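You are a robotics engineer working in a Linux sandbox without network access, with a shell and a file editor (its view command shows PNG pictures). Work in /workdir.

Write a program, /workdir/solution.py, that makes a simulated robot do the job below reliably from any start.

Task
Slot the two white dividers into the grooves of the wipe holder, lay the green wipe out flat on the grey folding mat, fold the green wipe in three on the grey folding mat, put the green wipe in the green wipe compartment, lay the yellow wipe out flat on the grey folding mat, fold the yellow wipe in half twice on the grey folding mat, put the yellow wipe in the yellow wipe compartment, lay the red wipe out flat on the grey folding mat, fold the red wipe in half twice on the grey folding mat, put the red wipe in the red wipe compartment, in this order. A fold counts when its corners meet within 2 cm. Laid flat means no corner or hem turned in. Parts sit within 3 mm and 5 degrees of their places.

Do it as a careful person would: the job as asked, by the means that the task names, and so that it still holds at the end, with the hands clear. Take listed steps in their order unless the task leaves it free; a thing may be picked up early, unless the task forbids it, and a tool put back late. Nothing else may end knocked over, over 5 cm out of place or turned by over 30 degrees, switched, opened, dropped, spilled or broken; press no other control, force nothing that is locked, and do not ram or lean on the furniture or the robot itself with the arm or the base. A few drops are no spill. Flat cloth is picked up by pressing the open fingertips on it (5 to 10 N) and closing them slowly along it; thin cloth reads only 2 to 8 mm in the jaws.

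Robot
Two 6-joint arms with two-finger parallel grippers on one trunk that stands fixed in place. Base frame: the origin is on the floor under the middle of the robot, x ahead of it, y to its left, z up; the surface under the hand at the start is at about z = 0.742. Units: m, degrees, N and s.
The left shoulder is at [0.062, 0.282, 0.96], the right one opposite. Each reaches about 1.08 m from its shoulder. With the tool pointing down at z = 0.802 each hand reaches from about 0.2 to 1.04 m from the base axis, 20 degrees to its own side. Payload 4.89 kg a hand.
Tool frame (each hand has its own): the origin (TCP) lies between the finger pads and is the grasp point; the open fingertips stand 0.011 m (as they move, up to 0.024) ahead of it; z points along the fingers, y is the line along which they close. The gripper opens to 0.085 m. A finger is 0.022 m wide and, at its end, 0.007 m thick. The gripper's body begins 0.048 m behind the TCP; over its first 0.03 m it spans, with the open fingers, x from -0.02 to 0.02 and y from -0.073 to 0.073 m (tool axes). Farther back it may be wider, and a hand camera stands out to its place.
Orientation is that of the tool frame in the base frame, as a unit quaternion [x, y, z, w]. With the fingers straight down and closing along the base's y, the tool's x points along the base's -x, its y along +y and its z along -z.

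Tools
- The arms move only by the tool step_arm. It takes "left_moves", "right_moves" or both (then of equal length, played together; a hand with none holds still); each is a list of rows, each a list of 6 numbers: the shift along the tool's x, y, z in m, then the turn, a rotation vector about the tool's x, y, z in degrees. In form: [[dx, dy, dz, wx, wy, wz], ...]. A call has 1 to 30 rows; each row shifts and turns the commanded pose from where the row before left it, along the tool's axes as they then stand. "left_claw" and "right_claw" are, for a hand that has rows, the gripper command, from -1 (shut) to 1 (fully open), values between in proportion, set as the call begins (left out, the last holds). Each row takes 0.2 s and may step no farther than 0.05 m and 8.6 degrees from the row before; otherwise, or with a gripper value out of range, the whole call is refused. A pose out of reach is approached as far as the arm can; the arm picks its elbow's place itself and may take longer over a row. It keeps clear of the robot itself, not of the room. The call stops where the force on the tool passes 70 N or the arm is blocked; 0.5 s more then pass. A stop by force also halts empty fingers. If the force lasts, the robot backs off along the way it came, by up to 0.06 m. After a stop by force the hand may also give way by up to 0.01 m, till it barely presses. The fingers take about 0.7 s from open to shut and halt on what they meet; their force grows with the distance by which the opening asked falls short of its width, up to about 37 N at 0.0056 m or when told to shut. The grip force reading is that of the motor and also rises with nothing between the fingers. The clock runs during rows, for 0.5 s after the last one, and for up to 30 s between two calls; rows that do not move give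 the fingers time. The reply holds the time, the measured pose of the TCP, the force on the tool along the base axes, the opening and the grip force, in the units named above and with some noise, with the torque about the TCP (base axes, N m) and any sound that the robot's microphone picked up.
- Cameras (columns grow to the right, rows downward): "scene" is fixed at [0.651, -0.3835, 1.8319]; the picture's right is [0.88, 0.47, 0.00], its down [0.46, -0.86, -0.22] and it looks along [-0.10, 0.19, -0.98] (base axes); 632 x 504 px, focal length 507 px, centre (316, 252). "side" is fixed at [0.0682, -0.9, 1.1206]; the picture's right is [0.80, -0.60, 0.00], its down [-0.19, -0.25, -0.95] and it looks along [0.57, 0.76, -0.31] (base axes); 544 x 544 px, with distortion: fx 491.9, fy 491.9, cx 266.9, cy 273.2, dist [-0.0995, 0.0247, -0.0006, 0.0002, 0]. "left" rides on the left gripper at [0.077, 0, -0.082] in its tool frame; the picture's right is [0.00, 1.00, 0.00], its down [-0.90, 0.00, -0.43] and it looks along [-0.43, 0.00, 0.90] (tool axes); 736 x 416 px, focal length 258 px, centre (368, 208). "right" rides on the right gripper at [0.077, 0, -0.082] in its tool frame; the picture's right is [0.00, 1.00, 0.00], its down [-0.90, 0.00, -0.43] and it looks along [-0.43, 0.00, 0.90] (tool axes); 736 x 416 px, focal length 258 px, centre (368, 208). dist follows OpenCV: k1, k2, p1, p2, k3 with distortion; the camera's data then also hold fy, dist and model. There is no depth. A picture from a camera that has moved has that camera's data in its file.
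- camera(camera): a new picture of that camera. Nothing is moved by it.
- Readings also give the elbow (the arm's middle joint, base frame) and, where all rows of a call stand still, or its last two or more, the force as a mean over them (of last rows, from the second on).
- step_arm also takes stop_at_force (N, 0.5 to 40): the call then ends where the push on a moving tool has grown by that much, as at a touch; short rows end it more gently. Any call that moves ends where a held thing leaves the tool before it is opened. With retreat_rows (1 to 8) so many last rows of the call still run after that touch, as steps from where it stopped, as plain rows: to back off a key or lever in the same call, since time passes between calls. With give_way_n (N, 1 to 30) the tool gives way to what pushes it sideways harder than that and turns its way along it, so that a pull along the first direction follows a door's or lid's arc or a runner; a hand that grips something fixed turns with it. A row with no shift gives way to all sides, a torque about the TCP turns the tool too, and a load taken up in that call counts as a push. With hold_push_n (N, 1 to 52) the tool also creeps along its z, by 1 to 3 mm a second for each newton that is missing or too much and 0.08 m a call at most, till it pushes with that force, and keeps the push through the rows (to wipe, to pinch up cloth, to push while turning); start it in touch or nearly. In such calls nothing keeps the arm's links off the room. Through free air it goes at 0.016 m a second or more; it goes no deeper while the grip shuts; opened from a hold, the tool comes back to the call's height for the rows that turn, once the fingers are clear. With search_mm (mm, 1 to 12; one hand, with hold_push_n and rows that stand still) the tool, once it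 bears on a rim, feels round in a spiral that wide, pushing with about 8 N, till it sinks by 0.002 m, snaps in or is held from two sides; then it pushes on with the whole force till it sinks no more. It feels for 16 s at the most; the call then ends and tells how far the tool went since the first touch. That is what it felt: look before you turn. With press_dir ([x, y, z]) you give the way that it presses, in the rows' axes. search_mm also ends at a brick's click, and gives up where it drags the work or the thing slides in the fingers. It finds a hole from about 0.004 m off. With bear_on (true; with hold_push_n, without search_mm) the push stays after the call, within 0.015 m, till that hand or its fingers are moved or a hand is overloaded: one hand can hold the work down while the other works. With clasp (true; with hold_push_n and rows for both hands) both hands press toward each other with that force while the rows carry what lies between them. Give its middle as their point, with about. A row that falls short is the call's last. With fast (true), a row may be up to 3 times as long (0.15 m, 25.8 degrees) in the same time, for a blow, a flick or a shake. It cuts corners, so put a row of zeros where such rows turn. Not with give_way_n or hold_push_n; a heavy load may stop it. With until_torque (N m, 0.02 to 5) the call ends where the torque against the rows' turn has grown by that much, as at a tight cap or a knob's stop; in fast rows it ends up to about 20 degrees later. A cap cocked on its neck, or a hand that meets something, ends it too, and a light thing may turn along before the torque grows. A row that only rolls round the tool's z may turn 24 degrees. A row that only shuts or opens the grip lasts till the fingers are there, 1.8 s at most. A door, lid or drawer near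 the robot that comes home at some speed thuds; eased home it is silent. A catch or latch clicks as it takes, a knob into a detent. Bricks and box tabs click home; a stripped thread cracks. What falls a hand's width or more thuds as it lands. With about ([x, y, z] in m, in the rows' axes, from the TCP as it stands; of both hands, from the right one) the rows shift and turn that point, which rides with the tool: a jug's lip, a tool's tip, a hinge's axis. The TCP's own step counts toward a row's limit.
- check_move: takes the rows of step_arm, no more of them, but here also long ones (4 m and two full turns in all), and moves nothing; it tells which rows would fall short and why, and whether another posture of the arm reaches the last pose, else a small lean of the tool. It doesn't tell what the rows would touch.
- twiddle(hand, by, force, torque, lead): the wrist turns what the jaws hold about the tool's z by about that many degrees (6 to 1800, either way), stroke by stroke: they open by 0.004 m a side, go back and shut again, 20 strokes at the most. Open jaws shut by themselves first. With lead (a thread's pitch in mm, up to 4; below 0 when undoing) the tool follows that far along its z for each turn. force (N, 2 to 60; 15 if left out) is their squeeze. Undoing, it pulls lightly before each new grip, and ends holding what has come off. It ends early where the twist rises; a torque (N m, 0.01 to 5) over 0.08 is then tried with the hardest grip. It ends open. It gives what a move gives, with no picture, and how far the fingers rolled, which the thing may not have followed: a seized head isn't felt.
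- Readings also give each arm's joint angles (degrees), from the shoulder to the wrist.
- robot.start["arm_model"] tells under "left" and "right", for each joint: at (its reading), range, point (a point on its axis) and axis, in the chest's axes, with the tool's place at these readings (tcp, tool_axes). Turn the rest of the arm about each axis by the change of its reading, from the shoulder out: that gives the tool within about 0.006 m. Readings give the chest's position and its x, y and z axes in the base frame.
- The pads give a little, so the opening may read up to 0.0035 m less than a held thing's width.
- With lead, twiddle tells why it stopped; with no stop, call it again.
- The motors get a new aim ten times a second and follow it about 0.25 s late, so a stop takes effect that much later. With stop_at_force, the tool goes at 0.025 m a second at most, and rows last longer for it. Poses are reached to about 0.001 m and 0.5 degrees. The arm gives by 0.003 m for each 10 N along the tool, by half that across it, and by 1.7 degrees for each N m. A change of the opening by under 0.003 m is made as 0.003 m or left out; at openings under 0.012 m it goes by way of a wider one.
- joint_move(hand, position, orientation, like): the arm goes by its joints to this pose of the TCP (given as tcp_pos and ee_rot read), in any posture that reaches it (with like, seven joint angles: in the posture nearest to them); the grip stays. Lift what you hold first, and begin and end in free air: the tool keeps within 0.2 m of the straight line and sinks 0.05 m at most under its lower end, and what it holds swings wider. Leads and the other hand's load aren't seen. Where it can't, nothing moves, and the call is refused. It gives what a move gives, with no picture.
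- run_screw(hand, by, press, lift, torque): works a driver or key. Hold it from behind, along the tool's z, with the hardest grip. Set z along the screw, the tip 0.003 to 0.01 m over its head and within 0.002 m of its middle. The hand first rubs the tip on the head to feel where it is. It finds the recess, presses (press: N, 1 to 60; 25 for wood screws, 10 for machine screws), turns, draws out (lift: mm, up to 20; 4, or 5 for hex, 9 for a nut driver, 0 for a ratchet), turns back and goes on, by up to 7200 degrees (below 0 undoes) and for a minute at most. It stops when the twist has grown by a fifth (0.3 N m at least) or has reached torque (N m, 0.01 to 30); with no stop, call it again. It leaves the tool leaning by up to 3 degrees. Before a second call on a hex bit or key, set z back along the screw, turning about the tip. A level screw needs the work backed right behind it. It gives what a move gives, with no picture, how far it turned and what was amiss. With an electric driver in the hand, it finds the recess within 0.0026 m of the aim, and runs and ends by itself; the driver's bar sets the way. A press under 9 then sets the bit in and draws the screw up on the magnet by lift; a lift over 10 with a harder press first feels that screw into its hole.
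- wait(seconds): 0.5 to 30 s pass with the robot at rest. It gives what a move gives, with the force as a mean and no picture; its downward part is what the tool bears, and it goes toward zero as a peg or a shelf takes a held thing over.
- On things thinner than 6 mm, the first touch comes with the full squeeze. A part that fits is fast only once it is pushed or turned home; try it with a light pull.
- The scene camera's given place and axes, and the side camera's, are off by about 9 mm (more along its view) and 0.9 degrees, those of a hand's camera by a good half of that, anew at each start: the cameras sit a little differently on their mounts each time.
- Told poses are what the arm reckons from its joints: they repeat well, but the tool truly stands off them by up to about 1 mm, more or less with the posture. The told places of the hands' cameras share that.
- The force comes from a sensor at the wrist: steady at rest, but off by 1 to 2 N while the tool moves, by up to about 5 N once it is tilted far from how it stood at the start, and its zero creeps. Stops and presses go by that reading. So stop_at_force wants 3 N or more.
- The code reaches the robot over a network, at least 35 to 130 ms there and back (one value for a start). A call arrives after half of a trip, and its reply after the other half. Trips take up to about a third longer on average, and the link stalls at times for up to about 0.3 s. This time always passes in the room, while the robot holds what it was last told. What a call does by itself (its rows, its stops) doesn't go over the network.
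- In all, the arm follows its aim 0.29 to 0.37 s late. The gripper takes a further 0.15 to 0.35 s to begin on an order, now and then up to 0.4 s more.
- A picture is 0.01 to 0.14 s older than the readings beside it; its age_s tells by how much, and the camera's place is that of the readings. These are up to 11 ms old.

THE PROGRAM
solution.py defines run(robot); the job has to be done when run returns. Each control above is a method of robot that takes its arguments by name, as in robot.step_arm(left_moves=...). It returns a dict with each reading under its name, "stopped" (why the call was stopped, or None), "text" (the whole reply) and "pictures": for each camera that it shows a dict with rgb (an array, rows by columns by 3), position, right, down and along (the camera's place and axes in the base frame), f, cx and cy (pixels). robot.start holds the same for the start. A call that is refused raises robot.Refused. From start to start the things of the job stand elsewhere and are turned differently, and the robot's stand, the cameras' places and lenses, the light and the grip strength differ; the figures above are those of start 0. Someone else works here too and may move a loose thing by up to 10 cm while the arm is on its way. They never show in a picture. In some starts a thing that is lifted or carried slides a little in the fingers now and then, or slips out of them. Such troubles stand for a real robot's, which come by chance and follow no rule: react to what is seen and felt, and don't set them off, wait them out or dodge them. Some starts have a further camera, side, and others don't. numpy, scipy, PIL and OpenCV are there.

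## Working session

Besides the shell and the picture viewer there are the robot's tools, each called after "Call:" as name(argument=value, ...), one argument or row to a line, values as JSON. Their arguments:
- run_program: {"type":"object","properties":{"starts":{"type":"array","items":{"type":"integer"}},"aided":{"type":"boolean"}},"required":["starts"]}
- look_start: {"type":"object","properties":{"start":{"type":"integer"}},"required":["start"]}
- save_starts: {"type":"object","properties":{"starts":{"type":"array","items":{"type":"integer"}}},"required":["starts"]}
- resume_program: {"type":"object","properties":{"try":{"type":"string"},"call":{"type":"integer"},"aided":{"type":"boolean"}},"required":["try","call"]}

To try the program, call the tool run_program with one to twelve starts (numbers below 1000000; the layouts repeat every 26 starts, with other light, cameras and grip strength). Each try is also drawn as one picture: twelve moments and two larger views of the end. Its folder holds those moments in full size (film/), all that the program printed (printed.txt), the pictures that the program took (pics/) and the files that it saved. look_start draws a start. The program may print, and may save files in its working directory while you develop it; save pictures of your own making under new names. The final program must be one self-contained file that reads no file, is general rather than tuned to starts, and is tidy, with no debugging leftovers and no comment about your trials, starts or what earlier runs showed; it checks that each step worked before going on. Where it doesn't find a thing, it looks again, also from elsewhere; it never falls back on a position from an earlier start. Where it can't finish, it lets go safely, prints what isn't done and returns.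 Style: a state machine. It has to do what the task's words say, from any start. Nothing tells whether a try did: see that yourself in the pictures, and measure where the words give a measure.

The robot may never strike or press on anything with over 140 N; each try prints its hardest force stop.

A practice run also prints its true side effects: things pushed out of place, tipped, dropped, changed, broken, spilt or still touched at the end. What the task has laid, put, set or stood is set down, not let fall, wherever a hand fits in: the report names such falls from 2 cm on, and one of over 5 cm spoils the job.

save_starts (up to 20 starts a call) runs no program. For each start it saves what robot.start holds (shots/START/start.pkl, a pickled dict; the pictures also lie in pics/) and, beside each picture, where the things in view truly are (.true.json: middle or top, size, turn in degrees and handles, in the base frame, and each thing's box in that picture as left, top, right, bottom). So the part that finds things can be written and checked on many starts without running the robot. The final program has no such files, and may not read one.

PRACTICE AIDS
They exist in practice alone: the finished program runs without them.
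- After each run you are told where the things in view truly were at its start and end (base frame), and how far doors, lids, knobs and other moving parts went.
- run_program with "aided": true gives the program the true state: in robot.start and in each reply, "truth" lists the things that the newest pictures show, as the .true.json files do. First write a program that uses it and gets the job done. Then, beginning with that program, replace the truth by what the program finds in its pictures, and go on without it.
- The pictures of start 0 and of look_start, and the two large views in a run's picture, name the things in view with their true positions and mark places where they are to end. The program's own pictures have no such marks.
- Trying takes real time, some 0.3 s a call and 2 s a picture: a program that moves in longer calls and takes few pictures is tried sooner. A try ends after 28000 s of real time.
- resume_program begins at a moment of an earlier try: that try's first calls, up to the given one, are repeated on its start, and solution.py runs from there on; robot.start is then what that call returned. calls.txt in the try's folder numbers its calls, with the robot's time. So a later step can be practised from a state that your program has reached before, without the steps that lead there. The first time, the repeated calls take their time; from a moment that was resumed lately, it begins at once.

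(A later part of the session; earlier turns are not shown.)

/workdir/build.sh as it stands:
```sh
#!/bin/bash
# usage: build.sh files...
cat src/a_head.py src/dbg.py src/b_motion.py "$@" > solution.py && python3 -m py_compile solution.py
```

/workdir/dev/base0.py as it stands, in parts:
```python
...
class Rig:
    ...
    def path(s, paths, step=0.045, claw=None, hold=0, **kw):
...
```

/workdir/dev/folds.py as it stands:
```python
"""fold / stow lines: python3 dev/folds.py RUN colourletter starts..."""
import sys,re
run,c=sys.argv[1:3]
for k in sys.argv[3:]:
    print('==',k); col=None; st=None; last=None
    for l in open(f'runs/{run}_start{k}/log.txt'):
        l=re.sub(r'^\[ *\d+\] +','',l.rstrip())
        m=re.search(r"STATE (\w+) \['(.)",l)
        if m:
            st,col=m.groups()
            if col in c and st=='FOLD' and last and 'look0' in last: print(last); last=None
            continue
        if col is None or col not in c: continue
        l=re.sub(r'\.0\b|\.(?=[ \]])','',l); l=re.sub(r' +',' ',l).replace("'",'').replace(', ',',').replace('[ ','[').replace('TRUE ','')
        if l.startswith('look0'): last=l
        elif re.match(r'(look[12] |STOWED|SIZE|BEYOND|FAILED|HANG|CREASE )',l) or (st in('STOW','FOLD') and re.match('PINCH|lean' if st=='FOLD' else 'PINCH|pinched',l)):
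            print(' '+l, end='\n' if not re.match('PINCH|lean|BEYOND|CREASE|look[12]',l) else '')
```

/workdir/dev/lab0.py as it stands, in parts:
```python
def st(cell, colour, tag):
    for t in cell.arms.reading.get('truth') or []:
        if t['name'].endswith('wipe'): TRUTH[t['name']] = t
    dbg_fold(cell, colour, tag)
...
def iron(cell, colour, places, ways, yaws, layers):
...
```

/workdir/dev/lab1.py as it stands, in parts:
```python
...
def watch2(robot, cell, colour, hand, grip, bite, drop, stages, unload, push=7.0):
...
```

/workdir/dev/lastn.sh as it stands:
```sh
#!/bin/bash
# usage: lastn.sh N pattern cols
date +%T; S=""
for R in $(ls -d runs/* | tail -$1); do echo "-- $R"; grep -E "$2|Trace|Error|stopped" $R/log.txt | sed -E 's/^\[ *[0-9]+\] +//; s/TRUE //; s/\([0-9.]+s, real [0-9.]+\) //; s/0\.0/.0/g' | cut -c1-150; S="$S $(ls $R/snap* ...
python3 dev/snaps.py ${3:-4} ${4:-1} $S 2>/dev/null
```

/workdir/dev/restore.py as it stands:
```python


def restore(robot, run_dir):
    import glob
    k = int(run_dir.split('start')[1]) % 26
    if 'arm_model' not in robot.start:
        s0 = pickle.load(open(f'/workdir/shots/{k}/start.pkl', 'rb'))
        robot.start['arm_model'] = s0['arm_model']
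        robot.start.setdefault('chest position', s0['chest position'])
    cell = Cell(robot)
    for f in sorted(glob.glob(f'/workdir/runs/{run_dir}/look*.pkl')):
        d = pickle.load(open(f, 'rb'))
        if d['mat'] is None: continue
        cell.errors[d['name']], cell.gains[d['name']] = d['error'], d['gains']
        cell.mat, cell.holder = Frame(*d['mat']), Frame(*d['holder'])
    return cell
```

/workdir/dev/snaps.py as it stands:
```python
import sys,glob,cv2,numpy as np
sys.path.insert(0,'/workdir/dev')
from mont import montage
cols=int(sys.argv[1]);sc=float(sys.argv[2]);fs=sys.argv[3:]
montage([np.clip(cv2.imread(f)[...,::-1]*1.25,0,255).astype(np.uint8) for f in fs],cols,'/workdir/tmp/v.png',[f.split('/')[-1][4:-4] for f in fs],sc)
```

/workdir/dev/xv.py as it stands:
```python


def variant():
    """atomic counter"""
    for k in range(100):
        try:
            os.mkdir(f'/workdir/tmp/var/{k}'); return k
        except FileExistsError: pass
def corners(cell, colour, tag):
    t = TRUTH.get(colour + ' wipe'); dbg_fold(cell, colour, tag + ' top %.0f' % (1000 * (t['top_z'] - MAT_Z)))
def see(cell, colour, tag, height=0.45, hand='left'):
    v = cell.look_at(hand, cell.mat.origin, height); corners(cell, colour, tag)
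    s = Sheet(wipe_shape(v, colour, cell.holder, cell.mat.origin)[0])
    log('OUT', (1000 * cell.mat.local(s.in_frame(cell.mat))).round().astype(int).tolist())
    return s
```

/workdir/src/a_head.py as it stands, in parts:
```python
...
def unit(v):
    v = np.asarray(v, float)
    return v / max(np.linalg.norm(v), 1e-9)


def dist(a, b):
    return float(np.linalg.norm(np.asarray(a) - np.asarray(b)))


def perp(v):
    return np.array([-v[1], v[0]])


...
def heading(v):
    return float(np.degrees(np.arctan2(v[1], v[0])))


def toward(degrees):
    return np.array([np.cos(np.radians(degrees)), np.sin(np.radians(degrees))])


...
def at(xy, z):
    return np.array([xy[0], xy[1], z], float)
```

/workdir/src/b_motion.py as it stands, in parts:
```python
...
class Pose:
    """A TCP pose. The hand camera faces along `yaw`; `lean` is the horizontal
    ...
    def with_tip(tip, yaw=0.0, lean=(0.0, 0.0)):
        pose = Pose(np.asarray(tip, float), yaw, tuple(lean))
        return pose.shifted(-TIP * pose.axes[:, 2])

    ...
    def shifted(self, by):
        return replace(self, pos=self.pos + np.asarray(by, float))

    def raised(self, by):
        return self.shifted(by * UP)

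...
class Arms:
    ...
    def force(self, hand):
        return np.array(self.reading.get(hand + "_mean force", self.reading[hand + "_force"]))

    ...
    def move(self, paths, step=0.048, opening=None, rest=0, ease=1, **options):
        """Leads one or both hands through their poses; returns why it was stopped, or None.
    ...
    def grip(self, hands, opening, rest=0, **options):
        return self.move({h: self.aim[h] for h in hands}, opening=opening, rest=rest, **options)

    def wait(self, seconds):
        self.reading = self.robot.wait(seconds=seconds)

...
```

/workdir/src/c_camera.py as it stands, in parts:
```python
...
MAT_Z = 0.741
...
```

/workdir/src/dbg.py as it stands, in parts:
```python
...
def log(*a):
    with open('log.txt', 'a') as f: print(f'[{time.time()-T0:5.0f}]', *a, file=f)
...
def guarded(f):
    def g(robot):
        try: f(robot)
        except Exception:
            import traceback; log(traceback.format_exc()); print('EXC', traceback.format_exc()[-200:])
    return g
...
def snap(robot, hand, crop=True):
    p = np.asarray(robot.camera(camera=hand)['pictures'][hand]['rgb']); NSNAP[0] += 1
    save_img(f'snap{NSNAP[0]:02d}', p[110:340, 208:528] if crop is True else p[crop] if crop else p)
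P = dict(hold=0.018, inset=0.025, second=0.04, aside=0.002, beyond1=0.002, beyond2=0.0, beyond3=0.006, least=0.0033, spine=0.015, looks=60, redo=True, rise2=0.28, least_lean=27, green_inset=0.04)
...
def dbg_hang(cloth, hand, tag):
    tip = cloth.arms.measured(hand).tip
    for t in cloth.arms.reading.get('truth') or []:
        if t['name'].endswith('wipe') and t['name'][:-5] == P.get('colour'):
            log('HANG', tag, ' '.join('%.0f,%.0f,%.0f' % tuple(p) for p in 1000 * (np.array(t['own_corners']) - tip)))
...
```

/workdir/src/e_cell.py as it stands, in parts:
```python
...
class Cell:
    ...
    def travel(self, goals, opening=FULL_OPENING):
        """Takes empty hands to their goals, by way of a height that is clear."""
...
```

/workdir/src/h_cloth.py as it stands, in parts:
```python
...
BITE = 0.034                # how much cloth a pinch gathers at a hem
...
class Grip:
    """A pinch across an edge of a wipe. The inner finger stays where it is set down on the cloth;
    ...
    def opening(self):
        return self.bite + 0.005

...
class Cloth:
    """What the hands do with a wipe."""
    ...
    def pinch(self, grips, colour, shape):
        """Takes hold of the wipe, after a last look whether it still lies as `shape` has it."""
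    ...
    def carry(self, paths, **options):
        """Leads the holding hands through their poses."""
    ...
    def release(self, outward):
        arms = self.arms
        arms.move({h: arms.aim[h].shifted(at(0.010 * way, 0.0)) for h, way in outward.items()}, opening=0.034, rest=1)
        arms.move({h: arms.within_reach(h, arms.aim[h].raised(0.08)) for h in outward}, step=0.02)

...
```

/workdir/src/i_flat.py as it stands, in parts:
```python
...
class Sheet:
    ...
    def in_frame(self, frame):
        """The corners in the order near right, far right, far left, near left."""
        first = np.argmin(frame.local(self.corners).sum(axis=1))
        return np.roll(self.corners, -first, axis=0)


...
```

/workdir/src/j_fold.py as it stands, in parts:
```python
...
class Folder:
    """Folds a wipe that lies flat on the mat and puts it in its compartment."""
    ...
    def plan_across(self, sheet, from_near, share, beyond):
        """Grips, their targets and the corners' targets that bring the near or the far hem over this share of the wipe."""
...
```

Call:
run_program(
  starts=[10,11,13,15,16,17],
  aided=true,
)

```text
start 10: the program ran to its end; ended at 240 s after 146 calls; force stops 1, the hardest at 70 N; side effects: none; picture: runs/054_start10/film.png
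truly, at the start (base frame, m): white divider middle [0.701, -0.315, 0.78], turned -90.0 degrees; white divider middle [0.745, -0.315, 0.78], turned -90.0 degrees; green wipe middle [0.745, 0.155, 0.755], its own corners [[0.745, 0.205, 0.741], [0.684, 0.24, 0.758], [0.688, 0.06, 0.741], [0.82, 0.063, 0.743]], 31% lying open; grey folding mat top [0.488, 0.045, 0.741], turned -90.0 degrees; green wipe compartment top [0.594, -0.323, 0.744], turned -90.0 degrees; yellow wipe middle [0.446, 0.356, 0.756], its own corners [[0.436, 0.321, 0.741], [0.494, 0.266, 0.748], [0.474, 0.457, 0.741], [0.403, 0.438, 0.741]], 33% lying open; yellow wipe compartment top [0.432, -0.237, 0.744], turned -90.0 degrees; red wipe middle [0.67, 0.39, 0.755], its own corners [[0.632, 0.413, 0.741], [0.57, 0.343, 0.756], [0.76, 0.35, 0.741], [0.769, 0.466, 0.742]], 33% lying open; red wipe compartment top [0.432, -0.409, 0.744], turned -90.0 degrees
truly, at the end (base frame, m): white divider middle [0.701, -0.315, 0.78], turned -90.0 degrees; white divider middle [0.745, -0.315, 0.78], turned -90.0 degrees; green wipe middle [0.585, -0.325, 0.754], its own corners [[0.555, -0.203, 0.757], [0.626, -0.192, 0.768], [0.622, -0.459, 0.748], [0.567, -0.466, 0.755]], 31% lying open; grey folding mat top [0.488, 0.045, 0.741], turned -90.0 degrees; green wipe compartment top [0.594, -0.323, 0.744], turned -90.0 degrees; yellow wipe middle [0.446, 0.356, 0.756], its own corners [[0.436, 0.321, 0.741], [0.494, 0.266, 0.748], [0.474, 0.457, 0.741], [0.403, 0.438, 0.741]], 33% lying open; yellow wipe compartment top [0.432, -0.237, 0.744], turned -90.0 degrees; red wipe middle [0.67, 0.39, 0.755], its own corners [[0.632, 0.413, 0.741], [0.57, 0.343, 0.756], [0.76, 0.35, 0.741], [0.769, 0.466, 0.742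]], 33% lying open; red wipe compartment top [0.432, -0.409, 0.744], turned -90.0 degrees
Done.

start 11: the program ran to its end; ended at 197 s after 115 calls; force stops 0; side effects: none; picture: runs/054_start11/film.png
truly, at the start (base frame, m): white divider middle [0.851, -0.365, 0.78], turned -90.0 degrees; white divider middle [0.895, -0.365, 0.78], turned -90.0 degrees; green wipe middle [0.932, 0.068, 0.755], its own corners [[0.946, 0.103, 0.741], [0.894, 0.162, 0.76], [0.898, -0.029, 0.741], [0.989, -0.034, 0.743]], 31% lying open; grey folding mat top [0.638, -0.005, 0.741], turned -90.0 degrees; green wipe compartment top [0.744, -0.373, 0.744], turned -90.0 degrees; yellow wipe middle [0.579, 0.386, 0.755], its own corners [[0.579, 0.351, 0.741], [0.646, 0.303, 0.752], [0.558, 0.46, 0.741], [0.542, 0.462, 0.741]], 30% lying open; yellow wipe compartment top [0.582, -0.287, 0.744], turned -90.0 degrees; red wipe middle [0.831, 0.383, 0.755], its own corners [[0.794, 0.396, 0.741], [0.75, 0.308, 0.763], [0.939, 0.324, 0.741], [0.92, 0.485, 0.743]], 35% lying open; red wipe compartment top [0.582, -0.459, 0.744], turned -90.0 degrees
truly, at the end (base frame, m): white divider middle [0.851, -0.365, 0.78], turned -90.0 degrees; white divider middle [0.895, -0.365, 0.78], turned -90.0 degrees; green wipe middle [0.734, -0.371, 0.752], its own corners [[0.782, -0.501, 0.745], [0.771, -0.234, 0.769], [0.711, -0.237, 0.764], [0.708, -0.507, 0.747]], 33% lying open; grey folding mat top [0.638, -0.005, 0.741], turned -90.0 degrees; green wipe compartment top [0.744, -0.373, 0.744], turned -90.0 degrees; yellow wipe middle [0.579, 0.386, 0.755], its own corners [[0.579, 0.351, 0.741], [0.646, 0.303, 0.752], [0.558, 0.46, 0.741], [0.542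, 0.462, 0.741]], 30% lying open; yellow wipe compartment top [0.582, -0.287, 0.744], turned -90.0 degrees; red wipe middle [0.831, 0.383, 0.755], its own corners [[0.794, 0.396, 0.741], [0.75, 0.308, 0.763], [0.939, 0.324, 0.741], [0.92, 0.485, 0.743]], 35% lying open; red wipe compartment top [0.582, -0.459, 0.744], turned -90.0 degrees
Done.

start 13: the program ran to its end; ended at 163 s after 98 calls; force stops 0; side effects: none; picture: runs/054_start13/film.png
truly, at the start (base frame, m): white divider middle [0.851, -0.365, 0.78], turned -90.0 degrees; white divider middle [0.895, -0.365, 0.78], turned -90.0 degrees; green wipe middle [0.964, 0.059, 0.756], its own corners [[0.984, 0.099, 0.741], [0.918, 0.156, 0.759], [0.938, -0.032, 0.741], [1.025, -0.014, 0.742]], 30% lying open; grey folding mat top [0.638, -0.005, 0.741], turned -90.0 degrees; green wipe compartment top [0.744, -0.373, 0.744], turned -90.0 degrees; yellow wipe middle [0.556, 0.337, 0.755], its own corners [[0.548, 0.317, 0.741], [0.569, 0.24, 0.752], [0.619, 0.416, 0.743], [0.536, 0.446, 0.743]], 30% lying open; yellow wipe compartment top [0.582, -0.287, 0.744], turned -90.0 degrees; red wipe middle [0.824, 0.386, 0.755], its own corners [[0.784, 0.403, 0.741], [0.725, 0.345, 0.749], [0.911, 0.363, 0.741], [0.922, 0.486, 0.741]], 37% lying open; red wipe compartment top [0.582, -0.459, 0.744], turned -90.0 degrees
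truly, at the end (base frame, m): white divider middle [0.851, -0.365, 0.78], turned -90.0 degrees; white divider middle [0.895, -0.365, 0.78], turned -90.0 degrees; green wipe middle [0.744, -0.374, 0.754], its own corners [[0.78, -0.511, 0.769], [0.722, -0.509, 0.766], [0.721, -0.241, 0.751], [0.788, -0.241, 0.761]], 31% lying open; grey folding mat top [0.638, -0.005, 0.741], turned -90.0 degrees; green wipe compartment top [0.744, -0.373, 0.744], turned -90.0 degrees; yellow wipe middle [0.556, 0.337, 0.755], its own corners [[0.548, 0.317, 0.741], [0.569, 0.24, 0.752], [0.619, 0.416, 0.743], [0.536, 0.446, 0.743]], 30% lying open; yellow wipe compartment top [0.582, -0.287, 0.744], turned -90.0 degrees; red wipe middle [0.824, 0.386, 0.755], its own corners [[0.784, 0.403, 0.741], [0.725, 0.345, 0.749], [0.911, 0.363, 0.741], [0.922, 0.486, 0.741]], 37% lying open; red wipe compartment top [0.582, -0.459, 0.744], turned -90.0 degrees
Done.

start 15: the program ran to its end; ended at 187 s after 115 calls; force stops 1, the hardest at 70 N; side effects: none; picture: runs/054_start15/film.png
truly, at the start (base frame, m): white divider middle [0.801, -0.465, 0.78], turned -90.0 degrees; white divider middle [0.845, -0.465, 0.78], turned -90.0 degrees; green wipe middle [0.879, -0.055, 0.755], its own corners [[0.899, -0.019, 0.741], [0.836, 0.044, 0.754], [0.821, -0.149, 0.741], [0.955, -0.166, 0.743]], 35% lying open; grey folding mat top [0.588, -0.105, 0.741], turned -90.0 degrees; green wipe compartment top [0.694, -0.473, 0.744], turned -90.0 degrees; yellow wipe middle [0.502, 0.266, 0.754], its own corners [[0.509, 0.233, 0.741], [0.572, 0.181, 0.751], [0.485, 0.322, 0.751], [0.422, 0.372, 0.742]], 31% lying open; yellow wipe compartment top [0.532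, -0.387, 0.744], turned -90.0 degrees; red wipe middle [0.824, 0.271, 0.757], its own corners [[0.801, 0.282, 0.741], [0.737, 0.229, 0.759], [0.847, 0.274, 0.764], [0.929, 0.318, 0.744]], 28% lying open; red wipe compartment top [0.532, -0.559, 0.744], turned -90.0 degrees
truly, at the end (base frame, m): white divider middle [0.801, -0.465, 0.78], turned -90.0 degrees; white divider middle [0.845, -0.465, 0.78], turned -90.0 degrees; green wipe middle [0.879, -0.055, 0.755], its own corners [[0.899, -0.019, 0.741], [0.836, 0.044, 0.754], [0.821, -0.149, 0.741], [0.955, -0.166, 0.743]], 35% lying open; grey folding mat top [0.588, -0.105, 0.741], turned -90.0 degrees; green wipe compartment top [0.694, -0.473, 0.744], turned -90.0 degrees; yellow wipe middle [0.502, 0.266, 0.754], its own corners [[0.509, 0.233, 0.741], [0.572, 0.181, 0.751], [0.485, 0.322, 0.751], [0.422, 0.372, 0.742]], 31% lying open; yellow wipe compartment top [0.532, -0.387, 0.744], turned -90.0 degrees; red wipe middle [0.538, -0.56, 0.75], its own corners [[0.467, -0.501, 0.749], [0.464, -0.51, 0.748], [0.484, -0.485, 0.745], [0.468, -0.499, 0.751]], 26% lying open; red wipe compartment top [0.532, -0.559, 0.744], turned -90.0 degrees
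Done.

start 16: the program ran to its end; ended at 301 s after 181 calls; force stops 0; side effects: none; picture: runs/054_start16/film.png
truly, at the start (base frame, m): white divider middle [0.751, -0.415, 0.78], turned -90.0 degrees; white divider middle [0.795, -0.415, 0.78], turned -90.0 degrees; green wipe middle [0.833, 0.011, 0.755], its own corners [[0.855, 0.045, 0.741], [0.796, 0.107, 0.76], [0.802, -0.076, 0.741], [0.864, -0.091, 0.742]], 28% lying open; grey folding mat top [0.538, -0.055, 0.741], turned -90.0 degrees; green wipe compartment top [0.644, -0.423, 0.744], turned -90.0 degrees; yellow wipe middle [0.468, 0.311, 0.755], its own corners [[0.447, 0.272, 0.741], [0.517, 0.211, 0.76], [0.494, 0.398, 0.741], [0.442, 0.415, 0.741]], 32% lying open; yellow wipe compartment top [0.482, -0.337, 0.744], turned -90.0 degrees; red wipe middle [0.738, 0.342, 0.755], its own corners [[0.705, 0.367, 0.741], [0.626, 0.329, 0.763], [0.787, 0.333, 0.751], [0.844, 0.374, 0.742]], 30% lying open; red wipe compartment top [0.482, -0.509, 0.744], turned -90.0 degrees
truly, at the end (base frame, m): white divider middle [0.751, -0.415, 0.78], turned -90.0 degrees; white divider middle [0.795, -0.415, 0.78], turned -90.0 degrees; green wipe middle [0.833, 0.011, 0.755], its own corners [[0.855, 0.045, 0.741], [0.796, 0.107, 0.76], [0.802, -0.076, 0.741], [0.864, -0.091, 0.742]], 28% lying open; grey folding mat top [0.538, -0.055, 0.741], turned -90.0 degrees; green wipe compartment top [0.644, -0.423, 0.744], turned -90.0 degrees; yellow wipe middle [0.488, -0.342, 0.75], its own corners [[0.412, -0.286, 0.746], [0.419, -0.288, 0.758], [0.416, -0.286, 0.754], [0.417, -0.287, 0.75]], 24% lying open; yellow wipe compartment top [0.482, -0.337, 0.744], turned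 -90.0 degrees; red wipe middle [0.738, 0.342, 0.755], its own corners [[0.705, 0.367, 0.741], [0.626, 0.329, 0.763], [0.787, 0.333, 0.751], [0.844, 0.374, 0.742]], 30% lying open; red wipe compartment top [0.482, -0.509, 0.744], turned -90.0 degrees
Done.

start 17: the program ran to its end; ended at 258 s after 149 calls; force stops 0; side effects: none; picture: runs/054_start17/film.png
truly, at the start (base frame, m): white divider middle [0.751, -0.415, 0.78], turned -90.0 degrees; white divider middle [0.795, -0.415, 0.78], turned -90.0 degrees; green wipe middle [0.835, -0.01, 0.754], its own corners [[0.85, 0.032, 0.741], [0.8, 0.091, 0.745], [0.817, -0.079, 0.741], [0.889, -0.098, 0.741]], 41% lying open; grey folding mat top [0.538, -0.055, 0.741], turned -90.0 degrees; green wipe compartment top [0.644, -0.423, 0.744], turned -90.0 degrees; yellow wipe middle [0.473, 0.319, 0.755], its own corners [[0.455, 0.296, 0.741], [0.489, 0.214, 0.748], [0.522, 0.402, 0.741], [0.459, 0.421, 0.741]], 34% lying open; yellow wipe compartment top [0.482, -0.337, 0.744], turned -90.0 degrees; red wipe middle [0.729, 0.33, 0.754], its own corners [[0.693, 0.354, 0.741], [0.617, 0.317, 0.753], [0.772, 0.326, 0.756], [0.815, 0.406, 0.743]], 31% lying open; red wipe compartment top [0.482, -0.509, 0.744], turned -90.0 degrees
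truly, at the end (base frame, m): white divider middle [0.751, -0.415, 0.78], turned -90.0 degrees; white divider middle [0.795, -0.415, 0.78], turned -90.0 degrees; green wipe middle [0.835, -0.01, 0.754], its own corners [[0.85, 0.032, 0.741], [0.8, 0.091, 0.745], [0.817, -0.079, 0.741], [0.889, -0.098, 0.741]], 41% lying open; grey folding mat top [0.538, -0.055, 0.741], turned -90.0 degrees; green wipe compartment top [0.644, -0.423, 0.744], turned -90.0 degrees; yellow wipe middle [0.473, 0.319, 0.755], its own corners [[0.455, 0.296, 0.741], [0.489, 0.214, 0.748], [0.522, 0.402, 0.741], [0.459, 0.421, 0.741]], 34% lying open; yellow wipe compartment top [0.482, -0.337, 0.744], turned -90.0 degrees; red wipe middle [0.496, -0.512, 0.75], its own corners [[0.433, -0.451, 0.753], [0.435, -0.446, 0.753], [0.415, -0.451, 0.745], [0.443, -0.45, 0.764]], 25% lying open; red wipe compartment top [0.482, -0.509, 0.744], turned -90.0 degrees
Done.
```

```bash
cd /workdir; R=$(ls -d runs/* | tail -1 | sed -E 's/runs\/([0-9]+)_.*/\1/'); sed -i 's/(look\[12\] |STOWED/(turned |look[12] |STOWED/' dev/folds.py; python3 dev/folds.py $R gyr 10 11 13 15 16 17
```

```text
== 10
look0 g 0.99 131,145,3 -144,143,1 -135,-133,11 136,-124,1
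 PINCH [(l,1,0,0.0035),(r,1,0,0.0072)] lean 45 turned g 0.67 -32,140,18 -144,143,1 -136,-133,10 -29,-123,18
 look1 g 0.67 -44,140,14 -144,143,1 -136,-133,10 -43,-123,14 SIZE 1 [[-2,3],[3,2]] miss [5 4 2 4] dent [1 1 2 1]
 PINCH [(l,1,0,0.0029),(r,1,0,0.0023)] lean 45 turned g 0.34 -33,136,12 30,141,24 51,-125,15 -14,-135,15
 look2 g 0.35 -29,137,6 49,142,18 65,-123,16 -6,-137,13 SIZE 2 [[-3,10],[12,6]] miss [10 7 1 3] dent [2 2 3 2]
 PINCH [(l,3,4,0.0099),(r,3,4,0.0035)] pinched g 0.25 -12,127,15 44,142,21 58,-126,17 7,-134,20
 HANG high 0.0041 0.0035 -2,222,12 23,237,-44 12,-31,-51 2,-36,16
 HANG laid 0,220,13 36,231,22 40,-34,7 0,-37,16
 STOWED g 0.31 68,-249,16 139,-238,27 135,-505,7 80,-512,14
 BEYOND -14 [-8 1] SIZE 2 [[-22,-5],[4,1]] miss [2 4 2 12] dent [2 2 1 3]
== 11
look0 g 0.98 -139,-134,13 -147,142,1 126,150,11 128,-125,13
 PINCH [(l,1,0,0.0031),(r,1,0,0.0019)] lean 45 turned g 0.67 -138,-133,14 -146,142,1 -55,143,3 -45,-128,6
 look1 g 0.66 -138,-134,14 -146,142,1 -69,141,3 -50,-128,4 SIZE 1 [[-2,-5],[2,5]] miss [2 4 1 3] dent [1 0 1 1]
 PINCH [(l,1,0,0.0048),(r,1,0,0.006)] lean 45 turned g 0.33 46,-122,16 4,148,18 -52,142,15 -30,-133,4
 look2 g 0.37 81,-106,1 33,158,13 -17,143,17 -16,-130,9 SIZE 2 [[15,1],[21,5]] miss [10 6 11 -0] dent [2 7 2 2]
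 PINCH [(l,3,3,0.0084),(r,3,3,0.0103)] pinched g 0.25 76,-111,1 17,153,25 -10,143,21 13,-122,15 max2d 29 3d 29
 HANG high 0.0041 0.0101 13,-16,-58 35,239,-24 -6,243,12 -1,-21,8
 HANG laid 51,-21,-9 33,246,13 -2,241,17 -1,-21,8
 STOWED g 0.33 144,-496,4 133,-229,28 73,-232,23 70,-502,6
 BEYOND -11 [-4 -1] SIZE 2 [[7,-3],[13,-13]] miss [12 6 11 6] dent [7 2 4 2]
== 13
look0 g 0.99 -142,-131,1 136,-120,4 128,153,11 -146,145,3
 PINCH [(l,1,0,0.002),(r,1,0,0.0076)] lean 45 turned g 0.7 -142,-131,1 -24,-116,12 -37,147,3 -145,145,3
 look1 g 0.7 -142,-131,1 -31,-121,13 -37,147,3 -145,145,3 SIZE 1 [[10,10],[-3,4]] miss [2 4 3 3] dent [1 1 1 1]
 PINCH [(l,1,1,0.0027),(r,1,1,0.0027)] lean 45 turned g 0.36 42,-122,23 -4,-126,11 -37,145,3 30,151,21
 look2 g 0.36 55,-122,24 2,-128,11 -37,144,3 43,152,15 SIZE 2 [[5,7],[9,4]] miss [6 5 -1 -1] dent [2 1 1 1]
 PINCH [(l,3,5,0.004),(r,3,5,0.004)] pinched g 0.28 47,-124,23 13,-125,17 -14,143,9 36,148,17 max2d 34 3d 35
 HANG high 0.0036 0.0040 29,-35,-40 5,-34,11 3,237,-2 23,239,-49
 HANG laid 41,-35,17 7,-33,15 -2,235,1 42,237,22
 STOWED g 0.31 143,-506,28 85,-504,25 84,-236,10 151,-236,20
 BEYOND -12 [6 -4] SIZE 2 [[2,-9],[8,-3]] miss [8 7 4 9] dent [1 4 1 4]
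== 15
look0 r 0.99 -144,148,1 127,149,12 134,-124,11 -137,-124,1
 PINCH [(l,1,1,0.0029),(r,1,1,0.0024)] lean 33 turned r 0.5 122,149,7 130,149,10 132,-125,11 115,-119,15 max2d 18 3d 18
 look1 r 0.5 125,151,7 131,149,8 133,-125,10 129,-119,15 max2d 7 3d 9 SIZE 1 [[1,-0],[9,2]] miss [7 2 -1 -0] dent [1 1 3 1]
 PINCH [(l,2,0,0.0067)] lean 45 turned r 0.27 123,157,6 132,149,7 127,142,24 124,153,15 max2d 16 3d 24
 look2 r 0.27 123,157,5 132,149,6 128,153,14 125,155,7 max2d 12 3d 12 SIZE 2 [[8,2],[5,8]] miss [3 3 5 2] dent [1 1 2 1]
 PINCH [(r,4,0,0.0079)] HANG high 0.0048 -4,65,-112 0,51,-117 -20,87,-83 -7,66,-109
 STOWED r 0.26 -122,-397,8 -125,-406,7 -105,-381,4 -121,-395,10 max2d 32 3d 32
 BEYOND -3 [5 -2] SIZE 2 [[-11,5],[15,-0]] miss [13 2 -0 4] dent [1 0 2 2]
== 16
look0 y 0.98 -145,146,4 -147,-131,1 127,-129,12 127,144,13
 PINCH [(l,1,0,0.0026),(r,1,0,0.0026)] lean 45 turned y 0.49 121,146,17 113,-129,17 126,-129,13 127,145,12 max2d 13 3d 14
 look1 y 0.51 129,145,13 126,-129,14 128,-129,11 129,144,11 max2d 2 3d 4 SIZE 1 [[5,5],[7,2]] miss [6 5 2 1] dent [1 1 1 1]
 PINCH [(l,2,0,0.0033)] lean 45 turned y 0.33 131,146,10 121,134,25 141,-67,1 131,144,8 max2d 16 3d 22
 look2 y 0.33 132,146,8 122,149,12 141,-67,1 132,144,6 max2d 11 3d 13 SIZE 2 [[95,-50],[64,4]] miss [4 0 12 3] dent [0 3 4 1]
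 SIZE 1 [[95,-50],[-75,-135]] miss [4 0 12 3] dent [0 3 4 1]
look0 y 0.97 128,146,13 130,-130,14 -139,-137,1 -141,138,1
 PINCH [(l,1,1,0.0033),(r,1,1,0.0033)] lean 45 turned y 0.49 132,145,12 130,-130,14 123,-131,17 112,143,16 max2d 20 3d 20
 look1 y 0.5 134,145,10 133,-130,12 132,-130,13 125,143,15 max2d 9 3d 10 SIZE 1 [[5,1],[7,-1]] miss [5 5 0 -2] dent [2 0 1 1]
 PINCH [(l,2,0,0.0069)] lean 45 turned y 0.26 137,145,2 132,134,20 131,146,13 130,149,6 max2d 15 3d 22
 look2 y 0.26 137,145,2 133,142,13 131,148,10 130,148,6 max2d 8 3d 12 SIZE 2 [[10,2],[5,4]] miss [3 6 5 3] dent [1 0 1 1]
 PINCH [(r,4,0,0.0096)] HANG high 0.0076 -10,46,-120 -23,55,-102 -20,56,-110 -15,47,-112
 STOWED y 0.24 -127,-231,5 -120,-233,17 -123,-231,13 -122,-232,9 max2d 7 3d 14
 BEYOND 3 [6 -8] SIZE 2 [[-16,-1],[1,1]] miss [2 2 -0 5] dent [1 1 1 1]
== 17
look0 r 1 -140,-134,1 -145,143,1 127,146,1 132,-125,10
 PINCH [(l,1,0,0.0029),(r,1,0,0.0029)] lean 45 turned r 0.51 126,-125,18 113,150,18 127,146,1 133,-125,9 max2d 15 3d 22
 look1 r 0.5 136,-126,15 125,150,15 127,146,1 134,-126,6 max2d 4 3d 15 SIZE 1 [[2,2],[2,3]] miss [4 3 -1 1] dent [1 1 1 1]
 PINCH [(l,2,0,0.0036)] lean 45 turned r 0.27 119,154,15 129,153,11 127,146,1 122,131,22 max2d 23 3d 26
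 look2 r 0.27 120,158,6 130,153,9 127,146,1 122,146,18 max2d 14 3d 18 SIZE 2 [[8,1],[-3,3]] miss [2 4 3 2] dent [0 1 2 1]
 PINCH [(r,4,0,0.0072)] HANG high 0.0040 -8,66,-99 -7,72,-101 35,61,-123 -18,72,-84
 STOWED r 0.25 -105,-396,12 -103,-391,12 -123,-396,4 -95,-395,23 max2d 28 3d 34
 BEYOND -3 [8 -5] SIZE 2 [[-0,9],[4,-5]] miss [9 14 3 4] dent [2 1 1 2]
```

```bash
cd /workdir; cat > dev/e23.py <<'EOF'
def arc(start, end, low, rise, first=0.0, last=np.pi, n=9):
    return [at((start + end) / 2 - np.cos(a) * (end - start) / 2, low + rise * dist(start, end) * np.sin(a)) for a in np.linspace(first, last, n)[1:]]
def zfold(robot, cell, cloth, colour, s, from_near, short, rise2, beyond):
    arms = cell.arms; f = Folder(cell, cloth, colour)
    grips, t1, _ = f.plan_across(s, from_near, 4 / 3, -short)
    _, t2, corners = f.plan_across(s, from_near, 2 / 3, -beyond)
    cloth.pinch(grips, colour, s.shape)
    paths = {}; ways = {}
    for h, g in grips.items():
        way = unit(t1[h] - g.edge); ways[h] = -way
        a, b, c = g.edge + BITE * way, t1[h] - BITE * way, t2[h] + BITE * way
        paths[h] = [[Pose.with_tip(p, g.yaw, g.lean * toward(g.yaw)) for p in part] for part in (arc(a, b, MAT_Z + 0.010, 0.375), arc(b, c, MAT_Z + 0.010, rise2, n=7))]
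    cloth.carry({h: p[0] for h, p in paths.items()}, step=0.028); st(cell, colour, 'first'); snap(robot, 'left', False)
    cloth.carry({h: p[1] for h, p in paths.items()}, step=0.02); st(cell, colour, 'second'); snap(robot, 'left', False)
    cloth.release(ways); st(cell, colour, 'released')
    cloth.iron(corners, ways, 3)
    s = see(cell, colour, 'after', 0.36); snap(robot, 'left', False)
    return s
def run(robot):
    cell = restore(robot, '025_start22'); arms = cell.arms; cloth = Cloth(cell); colour = P['colour'] = 'red'
    v = variant()
    s = see(cell, colour, 'before')
    zfold(robot, cell, cloth, colour, s, *[(False, 0.004, 0.375, 0.0), (True, 0.004, 0.375, 0.0)][v])
run = guarded(run)
EOF
rm -rf tmp/var; mkdir -p tmp/var; ./build.sh src/[c-j]_*.py dev/restore.py dev/xv.py dev/lab0.py dev/e23.py
```

```text
(no output)
```

Call:
resume_program(
  try="025_start22",
  call=61,
  aided=true,
)

```text
start 22: the program ran to its end; ended at 136 s after 23 calls; force stops 0; side effects: none; picture: runs/055_start22/film.png
truly, at the start (base frame, m): white divider middle [0.701, -0.365, 0.78], turned -90.0 degrees; white divider middle [0.745, -0.365, 0.78], turned -90.0 degrees; green wipe middle [0.773, 0.044, 0.754], its own corners [[0.785, 0.085, 0.741], [0.719, 0.136, 0.751], [0.746, -0.054, 0.741], [0.843, -0.058, 0.743]], 34% lying open; grey folding mat top [0.488, -0.005, 0.741], turned -90.0 degrees; green wipe compartment top [0.594, -0.373, 0.744], turned -90.0 degrees; yellow wipe middle [0.43, 0.308, 0.756], its own corners [[0.41, 0.272, 0.741], [0.478, 0.209, 0.756], [0.455, 0.411, 0.741], [0.35, 0.363, 0.742]], 28% lying open; yellow wipe compartment top [0.432, -0.287, 0.744], turned -90.0 degrees; red wipe middle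 [0.723, 0.383, 0.755], its own corners [[0.694, 0.367, 0.741], [0.645, 0.306, 0.748], [0.828, 0.4, 0.741], [0.799, 0.49, 0.742]], 35% lying open; red wipe compartment top [0.432, -0.459, 0.744], turned -90.0 degrees
truly, at the end (base frame, m): white divider middle [0.701, -0.365, 0.78], turned -90.0 degrees; white divider middle [0.745, -0.365, 0.78], turned -90.0 degrees; green wipe middle [0.773, 0.044, 0.754], its own corners [[0.785, 0.085, 0.741], [0.719, 0.136, 0.751], [0.746, -0.054, 0.741], [0.843, -0.058, 0.743]], 34% lying open; grey folding mat top [0.488, -0.005, 0.741], turned -90.0 degrees; green wipe compartment top [0.594, -0.373, 0.744], turned -90.0 degrees; yellow wipe middle [0.43, 0.308, 0.756], its own corners [[0.41, 0.272, 0.741], [0.478, 0.209, 0.756], [0.455, 0.411, 0.741], [0.35, 0.363, 0.742]], 28% lying open; yellow wipe compartment top [0.432, -0.287, 0.744], turned -90.0 degrees; red wipe middle [0.389, 0.013, 0.745], its own corners [[0.343, -0.123, 0.742], [0.433, -0.119, 0.75], [0.422, 0.151, 0.75], [0.349, 0.153, 0.743]], 36% lying open; red wipe compartment top [0.432, -0.459, 0.744], turned -90.0 degrees
```

Call:
resume_program(
  try="025_start22",
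  call=61,
  aided=true,
)

```text
start 22: the program ran to its end; ended at 135 s after 22 calls; force stops 0; side effects: none; picture: runs/056_start22/film.png
truly, at the start (base frame, m): white divider middle [0.701, -0.365, 0.78], turned -90.0 degrees; white divider middle [0.745, -0.365, 0.78], turned -90.0 degrees; green wipe middle [0.773, 0.044, 0.754], its own corners [[0.785, 0.085, 0.741], [0.719, 0.136, 0.751], [0.746, -0.054, 0.741], [0.843, -0.058, 0.743]], 34% lying open; grey folding mat top [0.488, -0.005, 0.741], turned -90.0 degrees; green wipe compartment top [0.594, -0.373, 0.744], turned -90.0 degrees; yellow wipe middle [0.43, 0.308, 0.756], its own corners [[0.41, 0.272, 0.741], [0.478, 0.209, 0.756], [0.455, 0.411, 0.741], [0.35, 0.363, 0.742]], 28% lying open; yellow wipe compartment top [0.432, -0.287, 0.744], turned -90.0 degrees; red wipe middle [0.723, 0.383, 0.755], its own corners [[0.694, 0.367, 0.741], [0.645, 0.306, 0.748], [0.828, 0.4, 0.741], [0.799, 0.49, 0.742]], 35% lying open; red wipe compartment top [0.432, -0.459, 0.744], turned -90.0 degrees
truly, at the end (base frame, m): white divider middle [0.701, -0.365, 0.78], turned -90.0 degrees; white divider middle [0.745, -0.365, 0.78], turned -90.0 degrees; green wipe middle [0.773, 0.044, 0.754], its own corners [[0.785, 0.085, 0.741], [0.719, 0.136, 0.751], [0.746, -0.054, 0.741], [0.843, -0.058, 0.743]], 34% lying open; grey folding mat top [0.488, -0.005, 0.741], turned -90.0 degrees; green wipe compartment top [0.594, -0.373, 0.744], turned -90.0 degrees; yellow wipe middle [0.43, 0.308, 0.756], its own corners [[0.41, 0.272, 0.741], [0.478, 0.209, 0.756], [0.455, 0.411, 0.741], [0.35, 0.363, 0.742]], 28% lying open; yellow wipe compartment top [0.432,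 -0.287, 0.744], turned -90.0 degrees; red wipe middle [0.568, 0.01, 0.746], its own corners [[0.533, -0.126, 0.745], [0.618, -0.128, 0.745], [0.618, 0.147, 0.744], [0.537, 0.145, 0.746]], 34% lying open; red wipe compartment top [0.432, -0.459, 0.744], turned -90.0 degrees
```

```bash
cd /workdir; dev/lastn.sh 2 'TRUE|PINCH|OUT' 3 0.6
```

```text
19:38:34
-- runs/055_start22
before top 13 r 0.98 -145,-118,1 131,-121,4 129,151,7 -139,158,5 
OUT [[-150, -116], [131, -125], [135, 154], [-143, 158]]
PINCH [('l', 1, 0, .0021), ('r', 1, 0, .0053)]
first r 0.57 -145,-118,1 -206,-102,33 -199,161,20 -139,158,3 
second r 0.35 -145,-118,1 -90,-104,35 -84,157,21 -139,158,1 
released r 0.35 -145,-118,1 -60,-113,13 -69,156,12 -139,158,1 
after top 17 r 0.36 -145,-118,1 -55,-114,9 -66,156,9 -139,158,2 
OUT [[-149, -127], [-52, -120], [-45, 159], [-145, 163]]
-- runs/056_start22
before top 13 r 0.98 -145,-118,1 131,-121,4 129,151,7 -139,158,5 
OUT [[-150, -116], [131, -125], [135, 154], [-143, 158]]
PINCH [('l', 1, 1, .0027), ('r', 1, 1, .0027)]
first r 0.56 185,-124,17 131,-122,2 130,152,1 190,148,7 
second r 0.33 70,-121,11 131,-123,1 129,152,1 76,151,11 
released r 0.33 51,-120,8 131,-123,2 129,152,1 55,149,11 
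after top 25 r 0.34 45,-121,4 130,-123,4 130,152,3 49,150,5 
OUT [[41, -123], [131, -129], [137, 159], [40, 158]]
```

View /workdir/tmp/v.png

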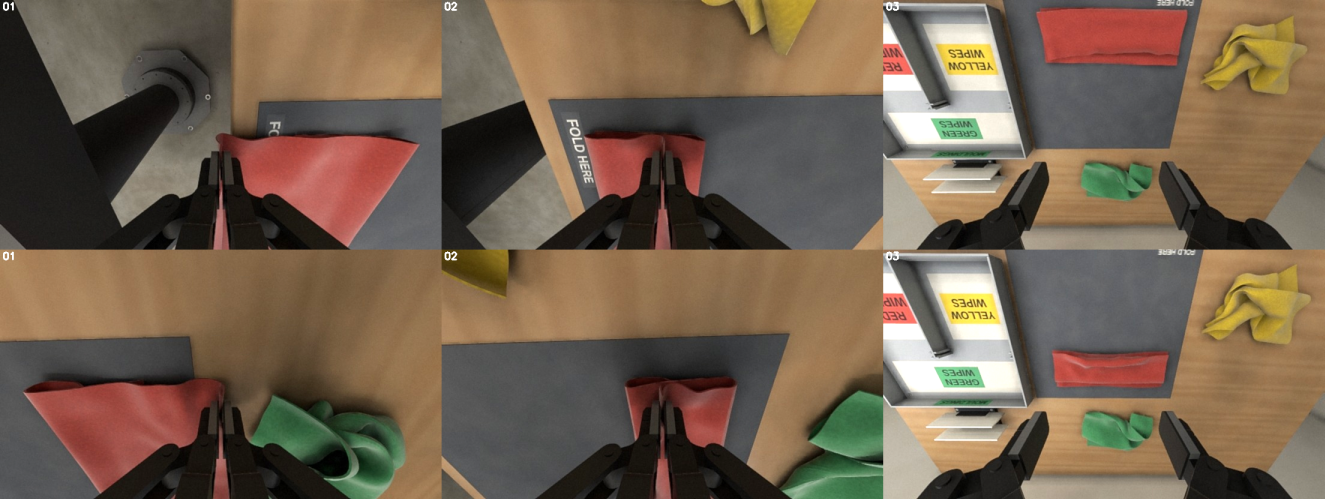

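```bash
cd /workdir; cat > dev/e24.py <<'EOF'
def run(robot):
    cell = restore(robot, '025_start22'); arms = cell.arms; cloth = Cloth(cell); colour = P['colour'] = 'red'
    v = variant(); global PINCH_PUSH
    s = see(cell, colour, 'before')
    nr, fr, fl, nl = s.in_frame(cell.mat)
    along = unit(fr - nr); grip = Grip((nr + fr) / 2, perp(along), heading(along), 4)
    bite, drop, stages, unload = [(0.060, 0.002, (0.052, 0.040, 0.028, 0.017), 0.004), (0.050, 0.0035, (0.042, 0.030, 0.017), 0.004)][v]
    watch2(robot, cell, colour, 'right', grip, bite, drop, stages, unload)
    crop = (slice(150, 300), slice(288, 448))
    arms.wait(2.0); log('PINCH waited', arms.opening('right'), arms.force('right'))
    for dz in (0.004, 0.006, 0.01, 0.02, 0.04, 0.06):
        arms.move({'right': arms.aim['right'].raised(dz)}, rest=2)
        log('PINCH up', round(1000 * (arms.aim['right'].tip[2] - MAT_Z)), arms.opening('right'), arms.force('right')); dbg_hang(cloth, 'right', '')
        if dz in (0.006, 0.02): snap(robot, 'right', crop)
    tip = arms.aim['right'].tip
    arms.move({'right': Pose.with_tip(tip + (0, 0, 0.05), 90.0)})
    cell.travel({'left': Pose.with_tip(tip + (-0.0, 0.13, 0.02), -90.0, (0.0, -50.0))}); snap(robot, 'left', (slice(30, 330), slice(208, 528)))
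run = guarded(run)
EOF
rm -rf tmp/var; mkdir -p tmp/var; sed -i '1i PINCH_PUSH = 7.0' dev/lab1.py; ./build.sh src/[c-j]_*.py dev/restore.py dev/xv.py dev/lab0.py dev/lab1.py dev/e24.py
```

```text
(no output)
```

Call:
resume_program(
  try="040_start22",
  call=100,
  aided=true,
)

```text
start 22: the program ran to its end; ended at 197 s after 25 calls; force stops 0; side effects: wp red is still touched; picture: runs/057_start22/film.png
truly, at the start (base frame, m): white divider middle [0.701, -0.365, 0.78], turned -90.0 degrees; white divider middle [0.745, -0.365, 0.78], turned -90.0 degrees; green wipe middle [0.773, 0.044, 0.754], its own corners [[0.785, 0.085, 0.741], [0.719, 0.136, 0.751], [0.746, -0.054, 0.741], [0.843, -0.058, 0.743]], 34% lying open; grey folding mat top [0.488, -0.005, 0.741], turned -90.0 degrees; green wipe compartment top [0.594, -0.373, 0.744], turned -90.0 degrees; yellow wipe middle [0.43, 0.308, 0.756], its own corners [[0.41, 0.272, 0.741], [0.478, 0.209, 0.756], [0.455, 0.411, 0.741], [0.35, 0.363, 0.742]], 28% lying open; yellow wipe compartment top [0.432, -0.287, 0.744], turned -90.0 degrees; red wipe middle [0.723, 0.383, 0.755], its own corners [[0.694, 0.367, 0.741], [0.645, 0.306, 0.748], [0.828, 0.4, 0.741], [0.799, 0.49, 0.742]], 35% lying open; red wipe compartment top [0.432, -0.459, 0.744], turned -90.0 degrees
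truly, at the end (base frame, m): white divider middle [0.701, -0.365, 0.78], turned -90.0 degrees; white divider middle [0.745, -0.365, 0.78], turned -90.0 degrees; green wipe middle [0.773, 0.044, 0.754], its own corners [[0.785, 0.085, 0.741], [0.719, 0.136, 0.751], [0.746, -0.054, 0.741], [0.843, -0.058, 0.743]], 34% lying open; grey folding mat top [0.488, -0.005, 0.741], turned -90.0 degrees; green wipe compartment top [0.594, -0.373, 0.744], turned -90.0 degrees; yellow wipe middle [0.43, 0.308, 0.756], its own corners [[0.41, 0.272, 0.741], [0.478, 0.209, 0.756], [0.455, 0.411, 0.741], [0.35, 0.363, 0.742]], 28% lying open; yellow wipe compartment top [0.432, -0.287, 0.744], turned -90.0 degrees; red wipe middle [0.556, 0.06, 0.854], its own corners [[0.481, 0.041, 0.748], [0.522, 0.118, 0.853], [0.579, 0.12, 0.812], [0.574, 0.067, 0.742]], 17% lying open; red wipe compartment top [0.432, -0.459, 0.744], turned -90.0 degrees
```

Call:
resume_program(
  try="040_start22",
  call=100,
  aided=true,
)

```text
start 22: the program ran to its end; ended at 196 s after 24 calls; force stops 0; side effects: wp red is still touched; picture: runs/058_start22/film.png
truly, at the start (base frame, m): white divider middle [0.701, -0.365, 0.78], turned -90.0 degrees; white divider middle [0.745, -0.365, 0.78], turned -90.0 degrees; green wipe middle [0.773, 0.044, 0.754], its own corners [[0.785, 0.085, 0.741], [0.719, 0.136, 0.751], [0.746, -0.054, 0.741], [0.843, -0.058, 0.743]], 34% lying open; grey folding mat top [0.488, -0.005, 0.741], turned -90.0 degrees; green wipe compartment top [0.594, -0.373, 0.744], turned -90.0 degrees; yellow wipe middle [0.43, 0.308, 0.756], its own corners [[0.41, 0.272, 0.741], [0.478, 0.209, 0.756], [0.455, 0.411, 0.741], [0.35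, 0.363, 0.742]], 28% lying open; yellow wipe compartment top [0.432, -0.287, 0.744], turned -90.0 degrees; red wipe middle [0.723, 0.383, 0.755], its own corners [[0.694, 0.367, 0.741], [0.645, 0.306, 0.748], [0.828, 0.4, 0.741], [0.799, 0.49, 0.742]], 35% lying open; red wipe compartment top [0.432, -0.459, 0.744], turned -90.0 degrees
truly, at the end (base frame, m): white divider middle [0.701, -0.365, 0.78], turned -90.0 degrees; white divider middle [0.745, -0.365, 0.78], turned -90.0 degrees; green wipe middle [0.773, 0.044, 0.754], its own corners [[0.785, 0.085, 0.741], [0.719, 0.136, 0.751], [0.746, -0.054, 0.741], [0.843, -0.058, 0.743]], 34% lying open; grey folding mat top [0.488, -0.005, 0.741], turned -90.0 degrees; green wipe compartment top [0.594, -0.373, 0.744], turned -90.0 degrees; yellow wipe middle [0.43, 0.308, 0.756], its own corners [[0.41, 0.272, 0.741], [0.478, 0.209, 0.756], [0.455, 0.411, 0.741], [0.35, 0.363, 0.742]], 28% lying open; yellow wipe compartment top [0.432, -0.287, 0.744], turned -90.0 degrees; red wipe middle [0.554, 0.056, 0.903], its own corners [[0.541, 0.12, 0.839], [0.531, 0.113, 0.851], [0.562, 0.114, 0.831], [0.551, 0.114, 0.836]], 7% lying open; red wipe compartment top [0.432, -0.459, 0.744], turned -90.0 degrees
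```

```bash
cd /workdir; dev/lastn.sh 2 'PINCH|HANG' 5 1.5
```

```text
19:45:23
-- runs/057_start22
PINCH stage .0185 ['0.1/T-.05', '0.1/T-0.12', '-1.5/T-0.13', '-1.5/T-0.17']
PINCH .0092
PINCH waited .0092 [-0.15  0.42  3.38]
PINCH up 8 .0092 [-0.58  0.42  0.3 ]
HANG  62,88,3 60,80,14 64,80,-6 65,81,-3
PINCH up 14 .0092 [-0.16  0.24  0.38]
HANG  62,88,-4 60,80,7 64,80,-12 65,82,-9
PINCH up 24 .0092 [-0.81  0.62  0.56]
HANG  62,88,-14 60,80,-3 64,80,-22 65,82,-19
PINCH up 44 .0092 [-0.37  0.5   0.13]
HANG  61,87,-35 61,73,-25 64,80,-43 65,81,-39
PINCH up 84 .0092 [-0.71  0.42  0.26]
HANG  60,66,-78 60,42,-71 63,64,-83 64,63,-79
PINCH up 144 .0092 [-0.62  0.15 -.06]
HANG  30,25,-142 58,27,-80 54,-27,-126 50,4,-142
-- runs/058_start22
PINCH stage .0172 ['-0.2/T0.16', '-0.2/T0.11', '-2.1/T0.21']
PINCH .008
PINCH waited .008 [-0.88 -0.76  5.13]
PINCH up 11 .0071 [-0.88  1.69  3.  ]
HANG  62,94,-2 61,81,10 62,88,-9 64,90,-6
PINCH up 15 .0063 [-0.54  1.2   0.61]
HANG  63,89,-7 64,77,5 64,87,-14 65,86,-11
PINCH up 25 .0063 [-0.38  1.12 -0.63]
HANG  64,87,-17 64,75,-5 64,85,-24 66,84,-21
PINCH up 45 .0063 [-0.8   0.71  0.88]
HANG  63,81,-38 63,71,-27 63,78,-44 65,78,-42
PINCH up 85 .0063 [-0.4   0.76  0.53]
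HANG  63,46,-82 60,45,-74 62,43,-84 64,43,-82
PINCH up 145 .0063 [-0.44  0.34  0.38]
HANG  64,25,-94 57,34,-81 57,9,-103 58,17,-98
```

```bash
cd /workdir; cat > dev/e25.py <<'EOF'
def run(robot):
    cell = restore(robot, '025_start22'); arms = cell.arms; cloth = Cloth(cell); colour = P['colour'] = 'red'
    v = variant()
    nr, fr, fl, nl = pickle.load(open('/workdir/tmp/s040.pkl', 'rb')) if os.path.exists('/workdir/tmp/s040.pkl') else see(cell, colour, 'before').in_frame(cell.mat)
    pickle.dump((nr, fr, fl, nl), open('/workdir/tmp/s040.pkl', 'wb'))
    along = unit(fr - nr); grip = Grip((nr + fr) / 2, perp(along), heading(along), 4)
    bite = [0.060, 0.034, 0.056, 0.042][v]
    watch2(robot, cell, colour, 'right', grip, bite, 0.0012, np.linspace(bite + 0.005, 0.017, 6)[1:], 0.004, 9)
    crop = (slice(150, 300), slice(288, 448)); out = []
    for k in range(4):
        if arms.opening('right') < 0.005: break
        arms.grip(['right'], arms.opening('right') + 0.006); arms.grip(['right'], 0.0)
        out.append((arms.opening('right'), round(arms.force('right')[2], 1)))
    log('PINCH chew', out); snap(robot, 'right', crop)
    here = arms.aim['right']
    arms.move({'right': [here.shifted(at(-0.03 * grip.inward, 0.07)), here.shifted(at(-0.06 * grip.inward, 0.17))]}, step=0.035, rest=2)
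    dbg_hang(cloth, 'right', '%.4f' % arms.opening('right'))
run = guarded(run)
EOF
rm -rf tmp/var; mkdir -p tmp/var; ./build.sh src/[c-j]_*.py dev/restore.py dev/xv.py dev/lab0.py dev/lab1.py dev/e25.py
```

```text
(no output)
```

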